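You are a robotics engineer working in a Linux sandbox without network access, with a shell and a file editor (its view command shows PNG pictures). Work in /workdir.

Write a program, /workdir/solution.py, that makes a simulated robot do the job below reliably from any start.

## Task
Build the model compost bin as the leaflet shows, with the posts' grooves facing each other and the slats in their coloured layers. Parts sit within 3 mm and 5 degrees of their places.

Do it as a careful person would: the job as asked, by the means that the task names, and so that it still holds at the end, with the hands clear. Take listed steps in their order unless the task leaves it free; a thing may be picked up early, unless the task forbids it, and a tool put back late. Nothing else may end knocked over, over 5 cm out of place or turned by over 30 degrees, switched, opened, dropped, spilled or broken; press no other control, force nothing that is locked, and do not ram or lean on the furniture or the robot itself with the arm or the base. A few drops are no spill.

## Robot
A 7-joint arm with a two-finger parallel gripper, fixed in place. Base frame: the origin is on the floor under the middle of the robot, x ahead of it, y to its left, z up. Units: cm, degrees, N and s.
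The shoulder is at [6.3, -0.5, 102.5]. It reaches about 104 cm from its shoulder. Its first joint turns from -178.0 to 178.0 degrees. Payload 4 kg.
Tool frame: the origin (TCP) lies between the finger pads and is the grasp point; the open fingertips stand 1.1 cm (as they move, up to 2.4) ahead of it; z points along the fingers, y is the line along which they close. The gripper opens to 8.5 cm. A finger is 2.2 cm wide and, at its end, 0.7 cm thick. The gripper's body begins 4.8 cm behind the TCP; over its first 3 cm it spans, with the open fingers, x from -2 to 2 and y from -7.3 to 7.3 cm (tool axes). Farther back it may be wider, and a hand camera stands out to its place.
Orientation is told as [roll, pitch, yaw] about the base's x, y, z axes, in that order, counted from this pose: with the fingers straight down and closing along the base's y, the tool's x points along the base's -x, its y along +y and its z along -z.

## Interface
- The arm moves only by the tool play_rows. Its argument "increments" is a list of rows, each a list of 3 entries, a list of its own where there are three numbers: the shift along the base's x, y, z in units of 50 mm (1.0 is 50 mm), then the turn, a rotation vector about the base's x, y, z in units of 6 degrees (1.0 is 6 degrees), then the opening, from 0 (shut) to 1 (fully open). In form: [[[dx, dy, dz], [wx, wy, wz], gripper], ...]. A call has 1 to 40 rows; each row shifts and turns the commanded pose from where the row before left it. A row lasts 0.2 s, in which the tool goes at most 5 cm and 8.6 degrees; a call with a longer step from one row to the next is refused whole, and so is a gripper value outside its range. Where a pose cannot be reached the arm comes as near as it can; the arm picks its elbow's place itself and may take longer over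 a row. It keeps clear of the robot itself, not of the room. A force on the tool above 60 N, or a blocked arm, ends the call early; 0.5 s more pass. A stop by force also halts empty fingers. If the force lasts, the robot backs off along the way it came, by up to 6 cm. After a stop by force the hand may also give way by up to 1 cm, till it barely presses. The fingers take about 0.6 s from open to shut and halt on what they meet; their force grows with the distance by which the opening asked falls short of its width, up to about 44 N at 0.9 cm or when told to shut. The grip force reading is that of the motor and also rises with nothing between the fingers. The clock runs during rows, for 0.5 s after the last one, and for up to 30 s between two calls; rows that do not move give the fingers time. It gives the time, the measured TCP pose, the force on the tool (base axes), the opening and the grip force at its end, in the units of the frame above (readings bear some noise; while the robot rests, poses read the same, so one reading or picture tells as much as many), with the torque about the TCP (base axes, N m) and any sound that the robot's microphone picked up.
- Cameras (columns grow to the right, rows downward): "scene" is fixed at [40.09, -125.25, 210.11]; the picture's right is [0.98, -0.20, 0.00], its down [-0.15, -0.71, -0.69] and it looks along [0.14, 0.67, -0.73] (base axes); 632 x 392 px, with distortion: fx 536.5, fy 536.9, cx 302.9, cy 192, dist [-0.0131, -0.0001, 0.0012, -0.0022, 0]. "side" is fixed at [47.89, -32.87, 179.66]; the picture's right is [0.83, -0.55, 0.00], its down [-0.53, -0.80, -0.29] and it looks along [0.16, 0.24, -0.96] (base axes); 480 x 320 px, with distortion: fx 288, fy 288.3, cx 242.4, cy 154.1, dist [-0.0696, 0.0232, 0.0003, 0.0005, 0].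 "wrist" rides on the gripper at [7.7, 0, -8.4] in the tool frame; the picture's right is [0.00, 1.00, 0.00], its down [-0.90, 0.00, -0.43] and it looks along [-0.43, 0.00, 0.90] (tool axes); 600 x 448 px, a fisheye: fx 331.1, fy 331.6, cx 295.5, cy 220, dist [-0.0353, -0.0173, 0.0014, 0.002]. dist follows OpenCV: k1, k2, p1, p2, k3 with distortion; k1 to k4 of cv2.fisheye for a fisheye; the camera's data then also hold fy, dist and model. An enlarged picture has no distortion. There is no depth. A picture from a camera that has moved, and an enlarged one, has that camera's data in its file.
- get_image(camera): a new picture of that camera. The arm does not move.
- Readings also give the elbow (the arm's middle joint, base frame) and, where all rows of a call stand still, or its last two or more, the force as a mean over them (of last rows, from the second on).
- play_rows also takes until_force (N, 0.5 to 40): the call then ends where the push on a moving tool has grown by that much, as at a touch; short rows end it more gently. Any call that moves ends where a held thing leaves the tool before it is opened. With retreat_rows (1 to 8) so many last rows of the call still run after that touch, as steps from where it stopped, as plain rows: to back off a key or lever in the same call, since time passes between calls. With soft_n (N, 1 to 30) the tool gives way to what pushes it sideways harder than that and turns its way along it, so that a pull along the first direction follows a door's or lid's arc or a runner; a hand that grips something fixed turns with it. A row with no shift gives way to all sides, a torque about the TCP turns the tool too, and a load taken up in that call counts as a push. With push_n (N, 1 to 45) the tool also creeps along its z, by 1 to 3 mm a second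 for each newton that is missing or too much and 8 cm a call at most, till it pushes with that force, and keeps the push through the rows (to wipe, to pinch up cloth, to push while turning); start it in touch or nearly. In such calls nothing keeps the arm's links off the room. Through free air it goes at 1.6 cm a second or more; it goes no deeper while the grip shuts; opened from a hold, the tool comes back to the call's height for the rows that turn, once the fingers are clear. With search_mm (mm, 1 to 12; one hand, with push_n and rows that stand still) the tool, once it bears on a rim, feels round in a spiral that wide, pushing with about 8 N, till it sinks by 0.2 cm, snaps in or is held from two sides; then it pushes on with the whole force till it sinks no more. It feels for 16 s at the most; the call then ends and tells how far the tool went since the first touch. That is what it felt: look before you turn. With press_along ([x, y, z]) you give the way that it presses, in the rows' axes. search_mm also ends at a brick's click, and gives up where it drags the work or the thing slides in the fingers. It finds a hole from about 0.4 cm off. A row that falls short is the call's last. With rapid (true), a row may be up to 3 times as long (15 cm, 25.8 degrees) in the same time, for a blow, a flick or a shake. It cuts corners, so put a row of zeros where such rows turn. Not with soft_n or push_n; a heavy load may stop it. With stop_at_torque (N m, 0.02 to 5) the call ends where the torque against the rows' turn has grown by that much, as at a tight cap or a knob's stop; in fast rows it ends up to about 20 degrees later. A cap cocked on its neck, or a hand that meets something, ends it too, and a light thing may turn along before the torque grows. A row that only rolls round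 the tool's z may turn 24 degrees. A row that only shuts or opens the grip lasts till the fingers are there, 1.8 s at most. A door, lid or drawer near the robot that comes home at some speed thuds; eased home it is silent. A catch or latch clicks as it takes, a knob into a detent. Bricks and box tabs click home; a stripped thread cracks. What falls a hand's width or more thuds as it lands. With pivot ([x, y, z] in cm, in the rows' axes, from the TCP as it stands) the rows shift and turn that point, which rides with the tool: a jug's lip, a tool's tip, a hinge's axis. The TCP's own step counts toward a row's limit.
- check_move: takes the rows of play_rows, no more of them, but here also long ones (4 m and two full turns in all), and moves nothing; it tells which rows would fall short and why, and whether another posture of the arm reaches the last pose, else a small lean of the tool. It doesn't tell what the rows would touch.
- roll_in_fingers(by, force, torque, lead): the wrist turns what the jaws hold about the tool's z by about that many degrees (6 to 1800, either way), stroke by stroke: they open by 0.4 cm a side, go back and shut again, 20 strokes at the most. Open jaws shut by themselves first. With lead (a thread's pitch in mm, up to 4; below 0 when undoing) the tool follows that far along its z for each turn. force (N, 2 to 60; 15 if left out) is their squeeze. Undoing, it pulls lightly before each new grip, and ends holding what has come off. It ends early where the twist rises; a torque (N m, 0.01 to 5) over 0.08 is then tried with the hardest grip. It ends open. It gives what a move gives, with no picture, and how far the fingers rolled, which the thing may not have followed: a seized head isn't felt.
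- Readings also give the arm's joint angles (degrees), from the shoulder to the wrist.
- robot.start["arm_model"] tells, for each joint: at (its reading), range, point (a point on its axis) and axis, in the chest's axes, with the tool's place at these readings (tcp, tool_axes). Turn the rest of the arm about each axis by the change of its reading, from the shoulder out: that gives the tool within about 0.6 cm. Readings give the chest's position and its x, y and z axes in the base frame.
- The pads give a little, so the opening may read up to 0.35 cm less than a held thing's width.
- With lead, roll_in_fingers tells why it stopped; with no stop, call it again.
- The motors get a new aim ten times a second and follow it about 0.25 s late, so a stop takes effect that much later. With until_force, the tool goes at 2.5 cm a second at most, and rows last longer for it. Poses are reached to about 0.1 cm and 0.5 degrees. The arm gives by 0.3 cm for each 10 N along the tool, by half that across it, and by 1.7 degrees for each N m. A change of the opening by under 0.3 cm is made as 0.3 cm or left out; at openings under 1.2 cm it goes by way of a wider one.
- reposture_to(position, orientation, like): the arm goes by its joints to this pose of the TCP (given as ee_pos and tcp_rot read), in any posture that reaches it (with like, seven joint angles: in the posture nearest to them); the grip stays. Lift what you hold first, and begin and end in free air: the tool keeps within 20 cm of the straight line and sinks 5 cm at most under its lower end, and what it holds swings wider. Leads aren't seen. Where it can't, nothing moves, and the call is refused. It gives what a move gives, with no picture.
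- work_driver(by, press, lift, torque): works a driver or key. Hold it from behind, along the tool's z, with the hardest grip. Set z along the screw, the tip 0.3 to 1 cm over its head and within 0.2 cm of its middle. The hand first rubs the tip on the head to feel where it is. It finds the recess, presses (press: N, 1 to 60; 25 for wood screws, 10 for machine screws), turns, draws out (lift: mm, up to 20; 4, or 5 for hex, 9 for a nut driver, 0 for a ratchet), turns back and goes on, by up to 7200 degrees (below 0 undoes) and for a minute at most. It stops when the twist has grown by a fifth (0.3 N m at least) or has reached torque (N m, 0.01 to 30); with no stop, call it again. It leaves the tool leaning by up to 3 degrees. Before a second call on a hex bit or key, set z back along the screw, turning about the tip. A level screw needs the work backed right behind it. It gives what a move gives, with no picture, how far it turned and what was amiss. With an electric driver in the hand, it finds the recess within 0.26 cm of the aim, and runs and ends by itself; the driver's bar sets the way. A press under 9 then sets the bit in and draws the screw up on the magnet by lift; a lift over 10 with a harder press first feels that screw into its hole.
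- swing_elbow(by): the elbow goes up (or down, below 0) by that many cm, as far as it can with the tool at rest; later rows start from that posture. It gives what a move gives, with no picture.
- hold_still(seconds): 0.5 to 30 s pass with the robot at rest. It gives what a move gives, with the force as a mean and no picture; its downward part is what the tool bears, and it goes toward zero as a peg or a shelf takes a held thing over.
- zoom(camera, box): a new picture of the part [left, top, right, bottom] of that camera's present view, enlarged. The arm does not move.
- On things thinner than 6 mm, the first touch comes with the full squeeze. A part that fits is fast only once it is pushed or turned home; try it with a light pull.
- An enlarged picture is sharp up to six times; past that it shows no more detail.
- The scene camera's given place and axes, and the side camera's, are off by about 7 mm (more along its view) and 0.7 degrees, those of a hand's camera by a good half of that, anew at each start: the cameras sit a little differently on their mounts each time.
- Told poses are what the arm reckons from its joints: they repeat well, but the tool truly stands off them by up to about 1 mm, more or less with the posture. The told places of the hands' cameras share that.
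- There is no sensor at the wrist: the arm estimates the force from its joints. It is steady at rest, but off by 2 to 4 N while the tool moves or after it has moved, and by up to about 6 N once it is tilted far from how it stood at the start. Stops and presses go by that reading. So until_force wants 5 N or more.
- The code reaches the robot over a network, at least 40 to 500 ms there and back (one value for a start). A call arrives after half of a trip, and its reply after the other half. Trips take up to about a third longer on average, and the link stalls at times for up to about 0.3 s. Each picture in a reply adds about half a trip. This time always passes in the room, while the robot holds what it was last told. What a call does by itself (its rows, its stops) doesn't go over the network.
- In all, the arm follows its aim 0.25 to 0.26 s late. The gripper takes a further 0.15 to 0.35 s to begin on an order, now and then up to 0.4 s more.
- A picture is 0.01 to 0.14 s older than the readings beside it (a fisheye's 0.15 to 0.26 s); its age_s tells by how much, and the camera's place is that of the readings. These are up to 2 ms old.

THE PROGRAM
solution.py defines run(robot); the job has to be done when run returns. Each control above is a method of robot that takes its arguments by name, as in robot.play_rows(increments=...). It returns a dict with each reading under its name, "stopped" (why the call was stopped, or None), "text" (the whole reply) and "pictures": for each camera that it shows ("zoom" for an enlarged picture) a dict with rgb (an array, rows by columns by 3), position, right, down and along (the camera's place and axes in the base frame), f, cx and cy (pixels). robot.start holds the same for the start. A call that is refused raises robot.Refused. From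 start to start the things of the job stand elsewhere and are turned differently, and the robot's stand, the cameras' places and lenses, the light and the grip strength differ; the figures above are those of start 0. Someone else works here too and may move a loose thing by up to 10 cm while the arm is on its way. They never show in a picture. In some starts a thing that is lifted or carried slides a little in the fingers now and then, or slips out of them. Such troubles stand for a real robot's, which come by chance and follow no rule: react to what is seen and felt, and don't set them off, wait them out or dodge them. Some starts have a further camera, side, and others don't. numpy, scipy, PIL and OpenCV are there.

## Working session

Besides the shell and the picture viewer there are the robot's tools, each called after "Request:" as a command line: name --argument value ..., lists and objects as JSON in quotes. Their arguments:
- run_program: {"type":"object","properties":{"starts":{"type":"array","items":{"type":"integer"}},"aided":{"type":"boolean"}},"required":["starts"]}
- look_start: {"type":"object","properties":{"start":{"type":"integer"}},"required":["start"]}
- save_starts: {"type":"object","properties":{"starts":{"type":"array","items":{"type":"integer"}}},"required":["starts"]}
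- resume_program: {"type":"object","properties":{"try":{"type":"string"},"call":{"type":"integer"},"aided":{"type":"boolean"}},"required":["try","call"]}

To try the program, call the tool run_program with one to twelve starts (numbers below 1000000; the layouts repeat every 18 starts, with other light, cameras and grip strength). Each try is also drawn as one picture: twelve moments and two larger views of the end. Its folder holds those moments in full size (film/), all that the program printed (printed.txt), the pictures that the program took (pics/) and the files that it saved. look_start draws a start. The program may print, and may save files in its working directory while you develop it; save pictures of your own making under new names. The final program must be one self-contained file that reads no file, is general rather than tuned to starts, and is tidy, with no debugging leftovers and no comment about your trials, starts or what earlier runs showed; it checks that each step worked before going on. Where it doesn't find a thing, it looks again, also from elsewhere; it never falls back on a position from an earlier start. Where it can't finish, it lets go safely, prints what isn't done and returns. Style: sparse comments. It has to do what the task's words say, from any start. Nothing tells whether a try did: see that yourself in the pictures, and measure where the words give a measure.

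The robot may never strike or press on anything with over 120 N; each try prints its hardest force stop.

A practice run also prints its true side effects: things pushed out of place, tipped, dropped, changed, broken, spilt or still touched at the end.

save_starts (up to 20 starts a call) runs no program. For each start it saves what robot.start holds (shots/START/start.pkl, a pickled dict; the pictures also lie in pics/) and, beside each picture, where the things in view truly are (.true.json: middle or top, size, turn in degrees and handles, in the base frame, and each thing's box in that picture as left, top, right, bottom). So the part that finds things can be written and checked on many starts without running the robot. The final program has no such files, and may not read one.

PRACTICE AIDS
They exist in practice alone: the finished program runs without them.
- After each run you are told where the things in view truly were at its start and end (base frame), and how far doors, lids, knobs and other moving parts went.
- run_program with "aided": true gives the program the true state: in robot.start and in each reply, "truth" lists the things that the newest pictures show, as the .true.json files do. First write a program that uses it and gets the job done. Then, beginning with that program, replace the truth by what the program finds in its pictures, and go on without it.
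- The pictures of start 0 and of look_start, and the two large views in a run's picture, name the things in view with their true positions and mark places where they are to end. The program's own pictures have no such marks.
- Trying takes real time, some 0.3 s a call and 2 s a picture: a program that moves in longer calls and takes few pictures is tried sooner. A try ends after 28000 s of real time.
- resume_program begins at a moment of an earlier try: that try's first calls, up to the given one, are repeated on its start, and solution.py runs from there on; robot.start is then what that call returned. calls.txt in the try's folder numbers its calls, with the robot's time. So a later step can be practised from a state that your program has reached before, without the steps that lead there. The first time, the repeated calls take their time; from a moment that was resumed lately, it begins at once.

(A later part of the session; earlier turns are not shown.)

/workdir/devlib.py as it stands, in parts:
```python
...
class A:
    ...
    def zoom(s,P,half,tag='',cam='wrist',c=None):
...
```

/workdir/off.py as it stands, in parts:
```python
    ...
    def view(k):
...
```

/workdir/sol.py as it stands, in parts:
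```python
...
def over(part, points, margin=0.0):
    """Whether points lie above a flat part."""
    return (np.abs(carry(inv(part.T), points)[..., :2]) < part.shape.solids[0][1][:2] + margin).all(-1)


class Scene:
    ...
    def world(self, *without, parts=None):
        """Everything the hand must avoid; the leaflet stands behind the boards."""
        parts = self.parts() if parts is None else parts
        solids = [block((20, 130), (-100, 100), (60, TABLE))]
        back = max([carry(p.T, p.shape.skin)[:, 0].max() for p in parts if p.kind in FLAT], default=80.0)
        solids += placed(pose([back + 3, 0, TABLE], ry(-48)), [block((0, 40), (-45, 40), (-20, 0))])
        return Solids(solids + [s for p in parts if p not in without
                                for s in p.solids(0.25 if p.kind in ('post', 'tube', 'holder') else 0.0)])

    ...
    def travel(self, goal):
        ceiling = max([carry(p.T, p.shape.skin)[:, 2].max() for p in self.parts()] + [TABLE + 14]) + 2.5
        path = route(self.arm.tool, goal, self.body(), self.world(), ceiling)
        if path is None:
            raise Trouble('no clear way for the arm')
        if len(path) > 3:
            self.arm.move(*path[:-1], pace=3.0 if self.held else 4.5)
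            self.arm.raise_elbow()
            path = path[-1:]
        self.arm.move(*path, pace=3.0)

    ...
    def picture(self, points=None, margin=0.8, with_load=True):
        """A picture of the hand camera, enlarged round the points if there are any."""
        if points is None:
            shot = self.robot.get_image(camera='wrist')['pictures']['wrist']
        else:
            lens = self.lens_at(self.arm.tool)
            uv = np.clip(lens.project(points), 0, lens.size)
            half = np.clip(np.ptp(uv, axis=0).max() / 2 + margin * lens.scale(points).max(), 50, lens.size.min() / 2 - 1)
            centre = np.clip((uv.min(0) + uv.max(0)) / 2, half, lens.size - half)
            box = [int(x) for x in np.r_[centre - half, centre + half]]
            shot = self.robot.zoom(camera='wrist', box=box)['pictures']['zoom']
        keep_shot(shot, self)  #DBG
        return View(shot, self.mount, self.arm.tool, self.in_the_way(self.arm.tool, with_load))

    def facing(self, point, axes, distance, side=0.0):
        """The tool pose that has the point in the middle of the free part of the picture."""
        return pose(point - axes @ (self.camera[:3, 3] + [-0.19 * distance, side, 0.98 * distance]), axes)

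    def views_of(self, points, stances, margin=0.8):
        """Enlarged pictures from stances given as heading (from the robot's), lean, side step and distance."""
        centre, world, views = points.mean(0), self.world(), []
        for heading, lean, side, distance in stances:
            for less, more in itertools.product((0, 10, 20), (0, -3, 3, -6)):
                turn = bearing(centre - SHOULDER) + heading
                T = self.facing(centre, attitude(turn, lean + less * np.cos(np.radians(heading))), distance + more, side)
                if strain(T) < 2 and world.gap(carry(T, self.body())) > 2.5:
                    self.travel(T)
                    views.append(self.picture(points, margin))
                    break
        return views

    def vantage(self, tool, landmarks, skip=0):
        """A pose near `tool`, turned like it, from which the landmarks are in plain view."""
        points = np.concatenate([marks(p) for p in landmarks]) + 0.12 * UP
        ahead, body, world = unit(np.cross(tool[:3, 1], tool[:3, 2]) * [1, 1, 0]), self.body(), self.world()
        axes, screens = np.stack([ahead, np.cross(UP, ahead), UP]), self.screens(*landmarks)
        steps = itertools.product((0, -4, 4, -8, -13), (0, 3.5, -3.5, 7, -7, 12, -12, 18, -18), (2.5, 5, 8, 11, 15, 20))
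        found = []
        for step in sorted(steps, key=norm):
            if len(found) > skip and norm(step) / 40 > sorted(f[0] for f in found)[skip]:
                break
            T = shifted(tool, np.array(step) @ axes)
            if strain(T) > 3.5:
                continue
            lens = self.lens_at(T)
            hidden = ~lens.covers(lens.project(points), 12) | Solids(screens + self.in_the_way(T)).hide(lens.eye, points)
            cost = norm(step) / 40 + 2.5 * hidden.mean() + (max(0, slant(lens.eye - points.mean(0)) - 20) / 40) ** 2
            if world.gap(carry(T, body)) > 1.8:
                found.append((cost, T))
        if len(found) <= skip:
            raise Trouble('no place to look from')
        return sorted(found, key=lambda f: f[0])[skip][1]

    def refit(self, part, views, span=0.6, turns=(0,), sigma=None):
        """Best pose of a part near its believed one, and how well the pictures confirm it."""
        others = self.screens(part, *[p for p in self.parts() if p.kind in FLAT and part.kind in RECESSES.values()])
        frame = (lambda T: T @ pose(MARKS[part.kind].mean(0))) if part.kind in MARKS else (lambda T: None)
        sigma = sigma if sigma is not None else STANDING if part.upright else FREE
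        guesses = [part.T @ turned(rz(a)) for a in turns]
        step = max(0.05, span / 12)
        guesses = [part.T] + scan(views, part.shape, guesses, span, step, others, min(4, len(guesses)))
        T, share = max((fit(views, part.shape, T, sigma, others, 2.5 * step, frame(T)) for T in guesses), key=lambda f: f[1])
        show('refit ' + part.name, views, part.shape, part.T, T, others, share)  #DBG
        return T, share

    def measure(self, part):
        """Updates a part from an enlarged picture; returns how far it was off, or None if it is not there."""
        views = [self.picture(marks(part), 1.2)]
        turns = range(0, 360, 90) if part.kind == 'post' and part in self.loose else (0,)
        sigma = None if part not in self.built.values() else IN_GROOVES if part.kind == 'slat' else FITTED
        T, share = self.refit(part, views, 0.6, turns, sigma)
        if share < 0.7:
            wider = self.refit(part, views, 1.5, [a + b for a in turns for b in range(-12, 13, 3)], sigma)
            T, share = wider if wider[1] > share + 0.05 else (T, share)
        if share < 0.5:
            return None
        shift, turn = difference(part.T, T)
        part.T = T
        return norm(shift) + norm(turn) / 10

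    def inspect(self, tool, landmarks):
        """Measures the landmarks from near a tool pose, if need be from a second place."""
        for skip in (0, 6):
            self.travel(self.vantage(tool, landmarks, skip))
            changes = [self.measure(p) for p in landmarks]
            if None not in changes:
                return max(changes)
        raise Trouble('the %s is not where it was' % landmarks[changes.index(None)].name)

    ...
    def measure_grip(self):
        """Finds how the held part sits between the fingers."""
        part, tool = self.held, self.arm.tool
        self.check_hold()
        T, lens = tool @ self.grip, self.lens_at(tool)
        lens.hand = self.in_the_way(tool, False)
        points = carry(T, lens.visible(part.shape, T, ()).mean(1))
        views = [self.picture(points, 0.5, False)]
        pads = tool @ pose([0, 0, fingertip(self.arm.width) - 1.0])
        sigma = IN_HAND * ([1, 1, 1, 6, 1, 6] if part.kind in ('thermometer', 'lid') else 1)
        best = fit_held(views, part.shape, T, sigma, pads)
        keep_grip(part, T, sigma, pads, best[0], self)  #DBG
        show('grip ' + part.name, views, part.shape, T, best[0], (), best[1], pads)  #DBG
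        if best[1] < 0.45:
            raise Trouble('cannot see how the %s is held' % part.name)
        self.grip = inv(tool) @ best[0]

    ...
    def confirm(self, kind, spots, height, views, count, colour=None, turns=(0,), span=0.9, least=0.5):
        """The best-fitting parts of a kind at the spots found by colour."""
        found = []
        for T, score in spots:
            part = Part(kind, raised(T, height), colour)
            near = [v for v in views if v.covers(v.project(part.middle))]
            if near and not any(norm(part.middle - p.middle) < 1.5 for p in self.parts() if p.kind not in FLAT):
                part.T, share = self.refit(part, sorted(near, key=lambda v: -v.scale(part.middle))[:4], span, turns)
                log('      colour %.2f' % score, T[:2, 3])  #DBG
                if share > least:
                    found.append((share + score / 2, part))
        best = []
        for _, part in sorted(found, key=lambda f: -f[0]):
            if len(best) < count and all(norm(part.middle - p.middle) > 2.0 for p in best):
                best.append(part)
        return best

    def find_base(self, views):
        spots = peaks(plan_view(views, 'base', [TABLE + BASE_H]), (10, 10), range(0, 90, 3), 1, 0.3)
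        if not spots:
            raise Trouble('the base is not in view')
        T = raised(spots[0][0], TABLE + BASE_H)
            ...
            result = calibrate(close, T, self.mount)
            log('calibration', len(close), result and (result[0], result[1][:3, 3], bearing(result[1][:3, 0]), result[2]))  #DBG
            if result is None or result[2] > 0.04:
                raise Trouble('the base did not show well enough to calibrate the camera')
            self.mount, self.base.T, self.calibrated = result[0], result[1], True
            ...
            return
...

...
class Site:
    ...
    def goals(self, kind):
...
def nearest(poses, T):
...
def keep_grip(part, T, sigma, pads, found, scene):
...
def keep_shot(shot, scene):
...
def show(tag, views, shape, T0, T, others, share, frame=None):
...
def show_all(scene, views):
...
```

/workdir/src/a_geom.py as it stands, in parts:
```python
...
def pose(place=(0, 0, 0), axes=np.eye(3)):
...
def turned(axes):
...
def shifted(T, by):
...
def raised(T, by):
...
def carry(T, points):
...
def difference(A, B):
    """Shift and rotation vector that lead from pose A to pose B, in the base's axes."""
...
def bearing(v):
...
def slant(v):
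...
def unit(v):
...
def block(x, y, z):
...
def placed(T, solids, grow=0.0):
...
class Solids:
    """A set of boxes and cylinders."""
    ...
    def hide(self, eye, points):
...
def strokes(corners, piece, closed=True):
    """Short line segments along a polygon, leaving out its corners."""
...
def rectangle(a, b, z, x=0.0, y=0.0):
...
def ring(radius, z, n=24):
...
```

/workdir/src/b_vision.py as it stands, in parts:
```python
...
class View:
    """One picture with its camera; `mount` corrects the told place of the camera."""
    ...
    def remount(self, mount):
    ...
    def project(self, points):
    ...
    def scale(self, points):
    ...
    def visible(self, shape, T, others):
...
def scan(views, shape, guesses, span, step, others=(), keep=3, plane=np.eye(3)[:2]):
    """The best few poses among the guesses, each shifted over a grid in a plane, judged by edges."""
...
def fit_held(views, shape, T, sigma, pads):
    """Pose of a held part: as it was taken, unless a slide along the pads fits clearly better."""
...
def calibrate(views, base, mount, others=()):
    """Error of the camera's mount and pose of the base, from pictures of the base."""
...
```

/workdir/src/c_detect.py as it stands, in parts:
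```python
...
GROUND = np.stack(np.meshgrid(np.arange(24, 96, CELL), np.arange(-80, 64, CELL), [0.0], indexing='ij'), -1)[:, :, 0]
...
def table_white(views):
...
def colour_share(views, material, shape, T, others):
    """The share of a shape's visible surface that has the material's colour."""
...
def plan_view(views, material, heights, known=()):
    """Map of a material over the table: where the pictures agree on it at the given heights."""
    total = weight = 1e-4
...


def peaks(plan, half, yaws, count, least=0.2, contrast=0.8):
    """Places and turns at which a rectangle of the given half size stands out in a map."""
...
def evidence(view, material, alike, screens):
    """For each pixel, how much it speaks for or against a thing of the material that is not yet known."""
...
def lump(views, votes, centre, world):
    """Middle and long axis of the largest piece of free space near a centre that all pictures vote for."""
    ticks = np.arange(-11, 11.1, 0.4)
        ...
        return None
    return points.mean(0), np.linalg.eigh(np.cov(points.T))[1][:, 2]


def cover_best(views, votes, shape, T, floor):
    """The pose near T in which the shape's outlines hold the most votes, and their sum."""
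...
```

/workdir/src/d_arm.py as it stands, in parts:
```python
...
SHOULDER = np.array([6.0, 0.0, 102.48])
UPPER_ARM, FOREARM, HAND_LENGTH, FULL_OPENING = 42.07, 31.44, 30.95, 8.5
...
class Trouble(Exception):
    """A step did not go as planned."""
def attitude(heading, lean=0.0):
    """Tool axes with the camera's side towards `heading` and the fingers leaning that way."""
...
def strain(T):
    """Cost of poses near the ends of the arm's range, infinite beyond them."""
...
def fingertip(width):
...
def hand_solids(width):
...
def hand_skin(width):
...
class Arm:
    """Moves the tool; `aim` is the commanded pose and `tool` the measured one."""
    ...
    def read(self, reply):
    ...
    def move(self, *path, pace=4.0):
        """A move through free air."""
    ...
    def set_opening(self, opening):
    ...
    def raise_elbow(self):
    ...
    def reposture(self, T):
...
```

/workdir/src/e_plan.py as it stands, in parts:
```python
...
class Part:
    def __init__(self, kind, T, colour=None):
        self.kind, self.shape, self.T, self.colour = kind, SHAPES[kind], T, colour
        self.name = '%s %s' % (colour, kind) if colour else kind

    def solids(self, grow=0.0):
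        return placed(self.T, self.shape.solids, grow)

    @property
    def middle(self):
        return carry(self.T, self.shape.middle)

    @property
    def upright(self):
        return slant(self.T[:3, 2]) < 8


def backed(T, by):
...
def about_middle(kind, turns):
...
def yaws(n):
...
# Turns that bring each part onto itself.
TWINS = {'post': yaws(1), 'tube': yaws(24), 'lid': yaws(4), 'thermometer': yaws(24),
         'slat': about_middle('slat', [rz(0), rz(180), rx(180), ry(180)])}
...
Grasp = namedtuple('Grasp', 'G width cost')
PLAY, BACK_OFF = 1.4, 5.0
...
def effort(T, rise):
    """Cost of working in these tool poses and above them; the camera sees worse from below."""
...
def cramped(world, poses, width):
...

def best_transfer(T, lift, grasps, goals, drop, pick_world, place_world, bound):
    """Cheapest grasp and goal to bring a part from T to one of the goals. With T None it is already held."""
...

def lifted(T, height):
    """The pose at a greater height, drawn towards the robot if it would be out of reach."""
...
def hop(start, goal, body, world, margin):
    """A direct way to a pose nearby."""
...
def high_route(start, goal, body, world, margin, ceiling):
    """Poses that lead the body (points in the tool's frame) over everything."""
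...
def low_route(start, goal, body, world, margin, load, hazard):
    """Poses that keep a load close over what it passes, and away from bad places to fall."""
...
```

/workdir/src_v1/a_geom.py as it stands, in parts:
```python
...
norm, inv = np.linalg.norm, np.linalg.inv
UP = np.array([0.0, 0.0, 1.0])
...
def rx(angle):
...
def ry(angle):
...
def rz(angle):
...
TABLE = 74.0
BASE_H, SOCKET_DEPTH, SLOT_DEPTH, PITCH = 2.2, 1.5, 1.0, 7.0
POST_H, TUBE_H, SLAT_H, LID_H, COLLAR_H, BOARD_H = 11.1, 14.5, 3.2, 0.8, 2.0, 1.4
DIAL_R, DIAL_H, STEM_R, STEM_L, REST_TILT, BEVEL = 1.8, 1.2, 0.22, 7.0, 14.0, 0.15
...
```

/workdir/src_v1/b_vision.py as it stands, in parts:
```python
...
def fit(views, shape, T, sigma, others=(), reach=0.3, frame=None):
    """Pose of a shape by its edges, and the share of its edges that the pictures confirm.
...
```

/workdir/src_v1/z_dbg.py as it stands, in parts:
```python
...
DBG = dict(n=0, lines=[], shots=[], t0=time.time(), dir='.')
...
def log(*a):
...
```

```bash
cd /workdir && python - <<'E'
import re
s=open('src/e_plan.py').read()
old=s[s.index('def best_transfer'):s.index('def lifted')]
new='''def best_transfer(T, lift, grasps, goals, extras, drop, pick_world, place_world, bound):
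    """Cost, grasp and goal's index of the cheapest way for a part from T to a goal. With T None it is already held."""
    costs = grasps.cost + (0 if T is None else effort(T @ grasps.G, lift))
    usable = np.flatnonzero(costs < bound)
    costs = costs[usable] + effort(goals[:, None] @ grasps.G[usable], drop + 1.5) + extras[:, None]
    best, picks, tried = None, {}, 0
    for option in np.argsort(costs, None):
        cost, index, k = costs.flat[option], option // len(usable), usable[option % len(usable)]
        if cost >= bound or tried > 1500:
            break
        G, width = grasps.G[k], grasps.width[k]
        if k not in picks:
            picks[k] = 0 if T is None else cramped(
                pick_world, [backed(T @ G, d) for d in (0, 1, 2.5, BACK_OFF)] + [raised(T @ G, lift)], width + PLAY)
        cost += picks[k]
        if cost < bound:
            tried += 1
            cost += cramped(place_world, [raised(goals[index] @ G, h) for h in np.linspace(0, drop + 1, 5)], width + 0.8)
        if cost < bound:
            bound, best = cost, (cost, Grasp(G, width, 0.0), index)
    return best


'''
s=s.replace(old,new)
s=s.replace('''        self.name = '%s %s' % (colour, kind) if colour else kind
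''','''        self.name = '%s %s' % (colour, kind) if colour else kind
        self.material = colour or {'holder': 'post', 'thermometer': 'steel'}.get(kind, kind)
''')
s=s.replace('''    @property
    def middle(self):''','''    @property
    def skin(self):
        return carry(self.T, self.shape.skin)

    @property
    def middle(self):''')
open('src/e_plan.py','w').write(s)
s=open('src/c_detect.py').read()
s=s.replace('''    """Middle and long axis of the largest''','''    """Middle and axes (shortest first) of the largest''').replace("np.linalg.eigh(np.cov(points.T))[1][:, 2]","np.linalg.eigh(np.cov(points.T))[1].T")
open('src/c_detect.py','w').write(s)
E
cat > src/f_scene.py <<'E'


# ---------------------------------------------------------------- looking at the table

# Spreads of a guessed pose, along and about three axes.
RESTING = np.array([0.6, 0.6, 0.06, 0.3, 0.3, 6.0])
FITTED = np.array([0.6, 0.6, 0.15, 0.6, 0.6, 6.0])
IN_GROOVES = np.array([0.02, 0.3, 0.3, 0.3, 2.0, 1.0])
FREE = np.array([1.0, 1.0, 1.0, 10.0, 10.0, 10.0])
IN_HAND = np.array([0.5, 0.04, 0.5, 0.5, 5.0, 0.5])
FLAT = ('base', 'rack', 'tray')
COLOURS = ('brown', 'green', 'yellow')
KIT = {('lid', None): 1, ('tube', None): 1, ('post', None): 4, **{('slat', c): 4 for c in COLOURS}, ('thermometer', None): 1}
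RECESSES = {'post': 'socket', 'tube': 'hole', 'slat': 'slot'}
FLIP = {kind: about_middle(kind, [rx(180)])[0] for kind in TWINS}
MARKS = {
    'post': np.array(rectangle(1.4, 1.4, POST_H) + rectangle(0.7, 0.7, POST_H)),
    'tube': ring(1.25, TUBE_H, 8)[:, 0],
    'slat': strokes(rectangle(6.6, 0.4, SLAT_H), 1.5)[:, 0],
    'lid': np.r_[ring(2.3, LID_H + COLLAR_H, 12)[:, 0], strokes(rectangle(8.8, 8.8, LID_H), 6)[:, 0]],
    'thermometer': np.r_[ring(DIAL_R, DIAL_H / 2, 8)[:, 0], np.outer([-2, -4, -6, -7], UP)],
    'socket': strokes(rectangle(1.5, 1.5, 0), 1.0)[:, 0],
    'hole': ring(1.4, 0, 12)[:, 0],
    'slot': strokes(rectangle(6.6, 0.5, 0), 1.5)[:, 0],
}


def marks(part):
    """The points of a part that a picture must show to measure it."""
    whole = part.kind in RECESSES and not part.upright or part.kind not in MARKS
    return part.skin[::5] if whole else carry(part.T, MARKS[part.kind])


def over(part, points, margin=0.0):
    """Whether points lie above a flat part."""
    return (np.abs(carry(inv(part.T), points)[..., :2]) < part.shape.solids[0][1][:2] + margin).all(-1)


def along(axis):
    return rz(bearing(axis)) @ ry(slant(axis))


class Scene:
    """The robot's knowledge of the table, and the means to look at it."""

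    def __init__(self, robot):
        self.robot, self.arm = robot, Arm(robot)
        self.mount, self.calibrated = np.zeros(6), False
        self.lens = View(robot.get_image(camera='wrist')['pictures']['wrist'], self.mount)
        keep_shot(robot.last['pictures']['wrist'], self)  #DBG
        self.camera = inv(self.arm.tool) @ self.lens.told
        self.base, self.fixtures, self.loose, self.built, self.homes = None, [], [], {}, []
        self.held = self.grip = self.white = None
        self.lost, self.unsure = {}, True

    def parts(self):
        return [p for p in [self.base, *self.fixtures, *self.loose, *self.built.values()] if p and p is not self.held]

    def flats(self):
        return [p for p in self.parts() if p.kind in FLAT]

    def screens(self, *without):
        return [s for p in self.parts() if p not in without for s in p.solids(0.03 if p.kind in FLAT else 0.08)]

    def world(self, *without):
        """Everything the hand must avoid; the leaflet stands behind the boards."""
        solids = [block((20, 130), (-100, 100), (60, TABLE))]
        back = max([p.skin[:, 0].max() for p in self.fixtures], default=82.0)
        solids += placed(pose([back + 3, 0, TABLE], ry(-48)), [block((0, 40), (-45, 40), (-20, 0))])
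        return Solids(solids + [s for p in self.parts() if p not in without
                                for s in p.solids(0.25 if p.kind in ('post', 'tube', 'holder') and p.upright else 0.0)])

    def floor(self, point):
        flats = [p for p in self.parts() if (p.kind in FLAT or p.kind == 'lid') and over(p, point)]
        return max([p.T[2, 3] + (LID_H if p.kind == 'lid' else 0) for p in flats], default=TABLE)

    def hazard(self, points):
        """How bad it is if the held part falls here: off the boards, or into the bin."""
        boards = np.concatenate([p.skin for p in self.flats()])
        outside = np.maximum(boards.min(0) + 5 - points, points - boards.max(0) + 5)[..., :2].max(-1).clip(0)
        return (outside / 3) ** 2 + 4 * over(self.base, points, -3.5) * bool(self.held and self.held.kind == 'slat')

    def lose(self, part):
        """Takes a part off the map, to be looked for round its last pose."""
        self.loose = [p for p in self.loose if p is not part]
        self.built = {key: p for key, p in self.built.items() if p is not part}
        self.lost[part.name] = part

    def load(self):
        return carry(self.grip, self.held.shape.skin) if self.held else np.zeros((0, 3))

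    def body(self):
        return np.r_[hand_skin(self.arm.width), self.load()]

    def travel(self, goal):
        start, body, world = self.arm.tool, self.body(), self.world()
        way = start, goal, body, world, min(1.5, 0.8 * min(world.gap(carry(T, body)) for T in (start, goal)))
        ceiling = max([p.skin[:, 2].max() + 2.5 for p in self.parts()] + [TABLE + 18])
        path = hop(*way) or self.held and low_route(*way, self.load(), self.hazard) or high_route(*way, ceiling)
        if not path:
            raise Trouble('no clear way for the arm')
        note_path(self, path)  #DBG
        pace = 3.0 if self.held else 4.5
        if len(path) > 3:
            self.arm.move(*path[:-1], pace=pace)
            self.arm.raise_elbow()
            path = path[-1:]
        self.arm.move(*path, pace=3.0)

    def in_the_way(self, tool, with_load=True):
        load = placed(tool @ self.grip, self.held.shape.solids, 0.08) if self.held and with_load else []
        return placed(tool, hand_solids(self.arm.width), 0.1 if with_load else 0.0) + load

    def lens_at(self, tool):
        self.lens.told = tool @ self.camera
        return self.lens.remount(self.mount)

    def picture(self, points=None, margin=0.8, with_load=True):
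        """A picture of the hand camera, enlarged round the points if there are any."""
        if points is None:
            shot = self.robot.get_image(camera='wrist')['pictures']['wrist']
        else:
            lens = self.lens_at(self.arm.tool)
            uv = np.clip(lens.project(points), 0, lens.size)
            half = np.clip(np.ptp(uv, axis=0).max() / 2 + margin * lens.scale(points).max(), 50, lens.size.min() / 2 - 1)
            centre = np.clip((uv.min(0) + uv.max(0)) / 2, half, lens.size - half)
            box = [int(x) for x in np.r_[centre - half, centre + half]]
            shot = self.robot.zoom(camera='wrist', box=box)['pictures']['zoom']
        keep_shot(shot, self)  #DBG
        return View(shot, self.mount, self.in_the_way(self.arm.tool, with_load), self.white)

    def facing(self, point, axes, distance, side=0.0):
        """The tool pose that has the point in the middle of the free part of the picture."""
        return pose(point - axes @ (self.camera[:3, 3] + [-0.19 * distance, side, 0.98 * distance]), axes)

    def views_of(self, points, stances, margin=0.8):
        """Enlarged pictures from stances given as heading (from the robot's), lean, side step and distance."""
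        centre, world, views = points.mean(0), self.world(), []
        for heading, lean, side, distance in stances:
            for change, more in itertools.product((0, 10, -10, 20, -20, 30), (0, -3, 3, -6, 7)):
                turn = bearing(centre - SHOULDER) + heading
                T = self.facing(centre, attitude(turn, lean + change * np.cos(np.radians(heading))), distance + more, side)
                if strain(T) < 2 and world.gap(carry(T, self.body())) > 2.5:
                    self.travel(T)
                    views.append(self.picture(points, margin))
                    break
        if not views:
            raise Trouble('no place to look from')
        return views

    def vantage(self, tool, landmarks, skip=0):
        """A pose near `tool`, turned like it, from which the landmarks are in plain view."""
        points = np.concatenate([marks(p) for p in landmarks]) + 0.12 * UP
        ahead, body, world = unit(np.cross(tool[:3, 1], UP) * np.sign(tool[:3, 0] @ np.cross(tool[:3, 1], UP))), self.body(), self.world()
        axes, screens = np.stack([ahead, np.cross(UP, ahead), UP]), self.screens(*landmarks)
        steps = itertools.product((0, -4, 4, -8, -13), (0, 3.5, -3.5, 7, -7, 12, -12, 18, -18), (2.5, 5, 8, 11, 15, 20))
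        found = []
        for step in sorted(steps, key=norm):
            if len(found) > skip and norm(step) / 40 > sorted(f[0] for f in found)[skip]:
                break
            T = shifted(tool, np.array(step) @ axes)
            if strain(T) > 3.5:
                continue
            lens = self.lens_at(T)
            hidden = ~lens.covers(lens.project(points), 12) | Solids(screens + self.in_the_way(T)).hide(lens.eye, points)
            cost = norm(step) / 40 + 2.5 * hidden.mean() + (max(0, slant(lens.eye - points.mean(0)) - 20) / 40) ** 2
            if self.held:
                cost += step[2] / 40 + self.hazard(carry(T, self.load().mean(0))) / 20
            if world.gap(carry(T, body)) > 1.8:
                found.append((cost, T))
        if len(found) <= skip:
            raise Trouble('no place to look from')
        return sorted(found, key=lambda f: f[0])[skip][1]

    def judge(self, part, views, found, others):
        """Edges confirm a part only as far as its colour is there too."""
        T, share = found
        if part.material not in ('post', 'tube', 'lid') + COLOURS:
            return T, share
        colour = colour_share(views, part.material, part.shape, T, others)
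        log('        colour %s %.2f edges %.2f' % (part.name, colour, share))  #DBG
        return T, share * min(1.0, 0.3 + colour / 0.6)

    def refit(self, part, views, span=0.6, turns=(0,), sigma=RESTING, twins=yaws(1)):
        """Best pose of a part near its believed one, and how well the pictures confirm it."""
        others = self.screens(part, *(self.flats() if part.kind in RECESSES.values() else ()))
        frame = pose(marks(part).mean(0), rz(bearing(part.T[:3, 0])))
        guesses = [frame @ turned(rz(a)) @ inv(frame) @ part.T @ S for a in turns for S in twins]
        step = max(0.05, span / 12)
        guesses = [part.T] + scan(views, part.shape, guesses, span, step, others, min(4, len(guesses)))
        fits = [fit(views, part.shape, T, sigma, others, 2.5 * step, pose(marks(Part(part.kind, T)).mean(0), frame[:3, :3]))
                for T in guesses]
        T, share = max((self.judge(part, views, f, others) for f in fits), key=lambda f: f[1])
        show('refit ' + part.name, views, part.shape, part.T, T, others, share)  #DBG
        return T, share

    def measure(self, part, fitted=False):
        """Updates a part from an enlarged picture; returns how far it was off, or None if it is not there."""
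        views = [self.picture(marks(part), 1.2)]
        built = part in self.built.values()
        twins = yaws(4 if part.kind == 'post' and part.upright and not built else 1)
        sigma = RESTING if not (fitted or built) else IN_GROOVES if part.kind == 'slat' else FITTED
        T, share = self.refit(part, views, 0.6, (0,), sigma, twins)
        if share < 0.7:
            wider = self.refit(part, views, 1.5, range(-12, 13, 3), sigma, twins)
            T, share = wider if wider[1] > share + 0.15 else (T, share)
        if share < 0.5:
            return None
        shift, turn = difference(part.T, T)
        part.T = T
        return norm(shift) + norm(turn) / 10

    def inspect(self, tool, landmarks, fitted=False):
        """Measures the landmarks from near a tool pose, if need be from a second place."""
        for skip in (0, 6):
            self.travel(self.vantage(tool, landmarks, skip))
            changes = [self.measure(p, fitted) for p in landmarks]
            if None not in changes:
                return max(changes)
        part = landmarks[changes.index(None)]
        self.unsure |= part not in self.loose
        if part.kind in TWINS:
            self.lose(part)
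        raise Trouble('the %s is not where it was' % part.name)

    def measure_grip(self):
        """Finds how the held part sits between the fingers."""
        part, tool = self.held, self.arm.tool
        T, lens = tool @ self.grip, self.lens_at(tool)
        lens.hand = self.in_the_way(tool, False)
        points = carry(T, lens.visible(part.shape, T, ()).mean(1))
        views = [self.picture(points, 0.5, False)]
        pads = tool @ pose([0, 0, fingertip(self.arm.width) - 1.0])
        sigma = IN_HAND * ([1, 1, 1, 6, 1, 6] if self.arm.width > 2.7 or part.kind == 'thermometer' else 1)
        best = fit_held(views, part.shape, T, sigma, pads)
        keep_grip(part, T, sigma, pads, best[0], self)  #DBG
        show('grip ' + part.name, views, part.shape, T, best[0], (), best[1], pads)  #DBG
        if best[1] < 0.45:
            raise Trouble('cannot see how the %s is held' % part.name)
        self.grip = inv(tool) @ best[0]


# ---------------------------------------------------------------- finding the parts

ALL_ROUND = [(0, 45, 0, 24), (0, 20, 13, 23), (0, -8, 0, 24), (0, 20, -13, 23)]
BOARD_TOP = TABLE + BOARD_H


class Finder(Scene):
    def __init__(self, robot):
        super().__init__(robot)
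        self.asides = itertools.cycle((0.0, 5.0, -5.0))

    def missing(self, kind, colour=None):
        return KIT[kind, colour] - sum((p.kind, p.colour) == (kind, colour) for p in self.parts())

    def refresh(self):
        """Looks for lost parts where they were last, and failing that over the whole table."""
        self.arm.set_opening(FULL_OPENING) if self.lost or self.unsure else None
        for part in list(self.lost.values()):
            self.unsure = self.unsure or not self.examine(part, part.middle)
        for _ in range(2):
            if self.unsure:
                self.survey(next(self.asides))
                self.unsure = any(self.missing(*k) > 0 for k in KIT)
        self.lost, self.unsure = {}, False

    def survey(self, aside):
        views = self.overview(aside)
        self.check_base(views) if self.calibrated else self.find_base(views)
        spots = [p.T for p in self.fixtures if p.kind in FLAT]
        if len(spots) < 2:
            wood = sum(plan_view(views, t, [BOARD_TOP]) for t in ('wood', 'lid', 'post') + COLOURS).clip(0, 1)
            spots = sorted((raised(T, BOARD_TOP) for T, _ in peaks(wood, (14.9, 15.2), range(-45, 45, 3), 2, 0.4)),
                           key=lambda T: -T[1, 3])
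        for T in spots:
            views += self.views_of(carry(T, rectangle(17, 17, 0)), [
                (0, 12, 0, 42), (0, 26, 9 + aside, 40), (0, 26, -9 + aside, 40), (0, -4, 0, 40)], 1.0)
        self.fixtures = [p for p in self.fixtures if p.kind not in FLAT] + [
            p for kind, T in zip(('rack', 'tray'), spots) for p in self.confirm(kind, [(T, 1)], 0, views, 1, None, range(-4, 5), 2.0, 0.25)]
        if len(self.flats()) < 3:
            raise Trouble('the rack and the tray are not both in view')
        self.find_standing(views)
        for kind, colour in KIT:
            for _ in range(self.missing(kind, colour)):
                if not self.search(Part(kind, np.eye(4), colour), views):
                    break
        show_all(self, views)  #DBG

    def overview(self, aside):
        views = []
        for x, y, heading in ((62, 20, 8), (64, -10, -4), (60, -38, -14)):
            axes = attitude(heading, 10)
            T = lifted(pose([x - aside, y + aside, TABLE + 50] - axes @ self.camera[:3, 3], axes), 0)
            if not self.base and not views:
                self.arm.move(raised(self.arm.tool, max(0, TABLE + 34 - self.arm.tool[2, 3])))
                self.arm.reposture(T)
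            self.travel(T)
            views.append(self.picture())
        self.white = table_white(views)
        for v in views:
            v.white = self.white
        return views

    def base_by_colour(self, views):
        spots = peaks(plan_view(views, 'base', [TABLE + BASE_H]), (10, 10), range(0, 90, 3), 1, 0.15)
        if not spots:
            raise Trouble('the base is not in view')
        return raised(spots[0][0], TABLE + BASE_H)

    def find_base(self, views):
        """Finds the base, and on it how the hand's camera truly sits."""
        self.base = Part('base', self.base_by_colour(views))
        close = self.views_of(carry(self.base.T, rectangle(10, 10, 0)), [
            (0, 24, 0, 33), (0, 8, 9, 32), (75, 15, 0, 32), (135, -3, 0, 31), (0, 8, -9, 32), (-75, 15, 0, 32),
            (-135, -3, 0, 31)], 1.5)
        result = calibrate(close, self.base.T, self.mount)
        log('calibration', len(close), result and (result[0], result[1][:3, 3], bearing(result[1][:3, 0]), result[2]))  #DBG
        if result is None or result[2] > 0.04:
            raise Trouble('the base did not show well enough to calibrate the camera')
        self.mount, self.base.T, self.calibrated = result[0], result[1], True
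        for v in views:
            v.remount(self.mount)

    def check_base(self, views):
        """Follows the base, with what is built on it, if it has been moved."""
        before = self.base.T
        for again in (False, True):
            if again:
                self.move_base(nearest(self.base_by_colour(views) @ yaws(4), before))
            close = self.views_of(carry(self.base.T, rectangle(10, 10, 0)), [(0, 24, 0, 36), (0, 8, 10, 35), (0, 8, -10, 35)], 3.0)
            views += close
            for span, turns in ((0.6, (0,)), (3.0, range(-8, 9, 2))):
                T, share = self.refit(self.base, close, span, turns)
                if share > 0.55:
                    return self.move_base(T)
        self.move_base(before)
        raise Trouble('the base is not in view')

    def move_base(self, T):
        for part in self.built.values():
            part.T = T @ inv(self.base.T) @ part.T
        self.base.T = T

    def confirm(self, kind, spots, height, views, count, colour=None, turns=(0,), span=0.9, least=0.5):
        """The best-fitting parts of a kind at the spots found by colour."""
        found = []
        for T, score in spots:
            part = Part(kind, raised(T, height), colour)
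            near = [v for v in views if v.covers(v.project(part.middle))]
            if near and (kind in FLAT or all(norm(part.middle - p.middle) > 1.5 for p in self.parts())):
                part.T, share = self.refit(part, sorted(near, key=lambda v: -v.scale(part.middle))[:4], span, turns)
                log('      colour %.2f' % score, T[:2, 3])  #DBG
                if share > least:
                    found.append((share + score / 2, part))
        best = []
        for _, part in sorted(found, key=lambda f: -f[0]):
            if len(best) < count and all(norm(part.middle - p.middle) > 2.0 for p in best):
                best.append(part)
        return best

    def find_standing(self, views):
        """Finds the parts that stand on the boards, and remembers the recesses that hold them."""
        boards, foot = [p for p in self.fixtures if p.kind in FLAT], BOARD_TOP - SLOT_DEPTH
        zone = np.any([over(p, GROUND, 1.0) for p in boards], 0)

        def wanted(kind, colour=None):
            return self.missing(kind, colour) * (Part(kind, None, colour).name not in self.lost)

        def standing(material, heights, half, turns, count):
            return peaks(plan_view(views, material, BOARD_TOP + np.array(heights)) * zone, half, turns, count + 1, 0.15)

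        if self.missing('lid'):
            spots = peaks(plan_view(views, 'lid', [BOARD_TOP + LID_H]), (8.7, 8.7), range(0, 90, 3), 1, 0.4)
            self.loose += [p for T, score in spots for p in self.confirm('lid', [(T, score)], self.floor(T[:3, 3]), views, 1, None, range(-3, 4))]
        if wanted('tube'):
            self.loose += self.confirm('tube', standing('tube', (2, 5, 8, 11), (0.9, 0.9), [0], 1), foot, views, 1)
        if wanted('post'):
            spots = standing('post', (2, 5, 8), (1.1, 1.1), [0], 5)
            self.loose += self.confirm('post', spots, foot, views, wanted('post'), None, range(0, 360, 6))
            spots = [s for s in spots if all(norm((s[0][:3, 3] - p.middle)[:2]) > 3 for p in self.loose)]
            self.fixtures += self.confirm('holder', spots, BOARD_TOP, views, 3 - len(self.fixtures))
        for colour in COLOURS:
            if wanted('slat', colour):
                spots = standing(colour, [2], (6.35, 0.4), range(0, 180, 3), 4)
                self.loose += self.confirm('slat', spots, foot, views, wanted('slat', colour), colour, range(-2, 3), least=0.4)
        for part, board in itertools.product(self.loose, boards):
            if (part.kind in RECESSES and part.upright and over(board, part.middle) and part.T[2, 3] < foot + SLOT_DEPTH / 2
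                    and all(norm(p.T[:2, 3] - part.T[:2, 3]) > 2 for p in self.recesses())):
                self.homes.append((RECESSES[part.kind], board.kind, inv(board.T) @ raised(part.T, SLOT_DEPTH)))

    def recesses(self):
        return [Part(kind, board.T @ T) for kind, on, T in self.homes for board in self.fixtures if board.kind == on]

    def search(self, part, views):
        """Examines the places where the pictures show something unknown in the part's colour."""
        steel, last = part.material == 'steel', self.lost.get(part.name)
        known = [s for p in self.parts() if p.kind not in ('rack', 'tray', 'lid') and (steel or p.material == part.material)
                 for s in p.solids(0.2)]
        plan = sum(plan_view(views, part.material, [TABLE + h], known) for h in ((1.2, 3.3) if steel else (0.8, 2.2, 3.6)))
        if last:
            likely = norm((GROUND - last.middle)[..., :2], axis=-1) < 15
        else:
            likely = np.any([over(p, GROUND, 4.0) for p in self.fixtures if p.kind == ('rack' if part.colour else 'tray')], 0)
        zone = np.any([over(p, GROUND, 25.0 if last else 5.0) for p in self.flats()], 0)
        spots = peaks(plan * zone * np.where(likely, 1.0, 0.3), (1.6, 1.6), [0], 4, 0.01, 0.8 if steel else 0.3)
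        log('spots', part.name, [(T[:2, 3], round(s, 2)) for T, s in spots])  #DBG
        part.T = last.T if last else part.T
        locate = self.locate_thermometer if steel else self.examine
        return any(locate(part, T[:3, 3]) for T, _ in spots) or last and self.examine(part, last.middle)

    def keep(self, part, T, share):
        """Puts a part on the map if the pictures confirm it and it rests on something."""
        solid = skin(part.shape.solids[:1], 0.4)
        gap = Solids(self.screens(*()) + [block((20, 130), (-100, 100), (60, TABLE))]).gap(carry(T, solid))
        log('   keep', part.name, '%.2f gap %.2f' % (share, gap), carry(T, part.shape.middle), T[:3, 0], T[:3, 2], true_place(self, part, T))  #DBG
        if share < 0.5 or not (-1.7 if part.kind != 'thermometer' else -0.5) < gap < 0.4:
            return False
        part.T = T
        self.loose.append(part)
        self.lost.pop(part.name, None)
        return True

    def examine(self, part, place):
        """Looks from four sides for a part that lies any way up near a place."""
        things = [p for p in self.parts() if p.kind not in FLAT + ('lid',)]
        alike, screens = ([s for p in things if (p.material == part.material) == same for s in p.solids(0.15)] for same in (True, False))
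        for reach in (11.0, 9.0):
            centre = np.array([*place[:2], self.floor(place) + max(1.5, part.shape.middle[2])])
            views = self.views_of(centre + ring(reach, 0, 8)[:, 0], ALL_ROUND, 0)
            votes = [evidence(v, part.material, alike, screens) for v in views]
            found = lump(views, votes, centre, self.world())
            note_lump(self, part, views, votes, centre, found)  #DBG
            if found is None:
                return False
            place, axes = found
            if norm((place - centre)[:2]) < 4:
                break
        if part.kind == 'thermometer':
            return self.locate_thermometer(part, place)
        return self.keep(part, *self.pose_of(part, views, votes, place, axes[0 if part.kind == 'lid' else 2]))

    def pose_of(self, part, views, votes, middle, axis):
        """Pose of a part from its rough middle and axis. Its top is up, or else away from where its foot came down."""
        shape, others = part.shape, self.screens()
        upwards = axis[2] if abs(axis[2]) > 0.5 else axis @ (middle - [*part.T[:2, 3], middle[2]] + part.T[:3, 2])
        frame = pose(middle, along(axis if upwards > 0 else -axis))
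        period, posture = {'slat': (180, ry(-90)), 'tube': (1, rz(0))}.get(part.kind, (90, rz(0)))
        guesses = [frame @ turned(rz(a) @ posture) @ pose(-shape.middle) for a in range(0, period, 30)]
        covers = sorted((cover_best(views, votes, shape, T, self.floor(middle)) for T in guesses), key=lambda c: -c[1])
        twins = yaws(4) if part.kind == 'post' else yaws(1)
        guesses = [T @ S for T, score in covers[:3] if score > 0.7 * covers[0][1] for S in twins] + [part.T]
        T, share = max((self.judge(part, views, fit(views, shape, T, FREE, others, 0.4), others) for T in guesses), key=lambda f: f[1])
        show('examine ' + part.name, views, shape, covers[0][0], T, others, share, always=True)  #DBG
        return T @ FLIP[part.kind] if part.kind == 'slat' and T[2, 2] < 0 else T, share

    def locate_thermometer(self, part, place):
        """Finds the thermometer, lying or standing on its dial, from the place of its head."""
        head, world, others = np.array([*place[:2], self.floor(place) + DIAL_R]), self.world(), self.screens()
        views = self.views_of(head + ring(7.0, 0, 8)[:, 0], [(0, 22, 0, 25), (65, 0, 0, 25), (-65, 0, 0, 25)], 0)
        guesses = []
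        for floor in {self.floor(head + d) for d in ring(1.5, 0, 8)[:, 0]}:
            guesses.append(pose([*head[:2], floor + DIAL_H], rx(180)))
            for heading, tilt in itertools.product(range(0, 360, 8), (14.5, 8, 2, -4, -10, 22)):
                T = pose([*head[:2], floor + DIAL_R + 0.1], rz(heading) @ ry(90 - tilt)) @ pose(-DIAL_H / 2 * UP)
                if -0.6 < world.gap(carry(T, np.outer([-3, -4, -5, -6, -7], UP))) < 0.9:
                    guesses.append(T)
        guesses = scan(views, part.shape, guesses, 1.8, 0.15, others, 6)
        T, share = max((fit(views, part.shape, T, FREE, others, 0.4) for T in guesses), key=lambda f: f[1])
        show('thermometer', views, part.shape, guesses[0], T, others, share)  #DBG
        return self.keep(part, pose(T[:3, 3], along(T[:3, 2])), share)
E
```

```text
(no output)
```

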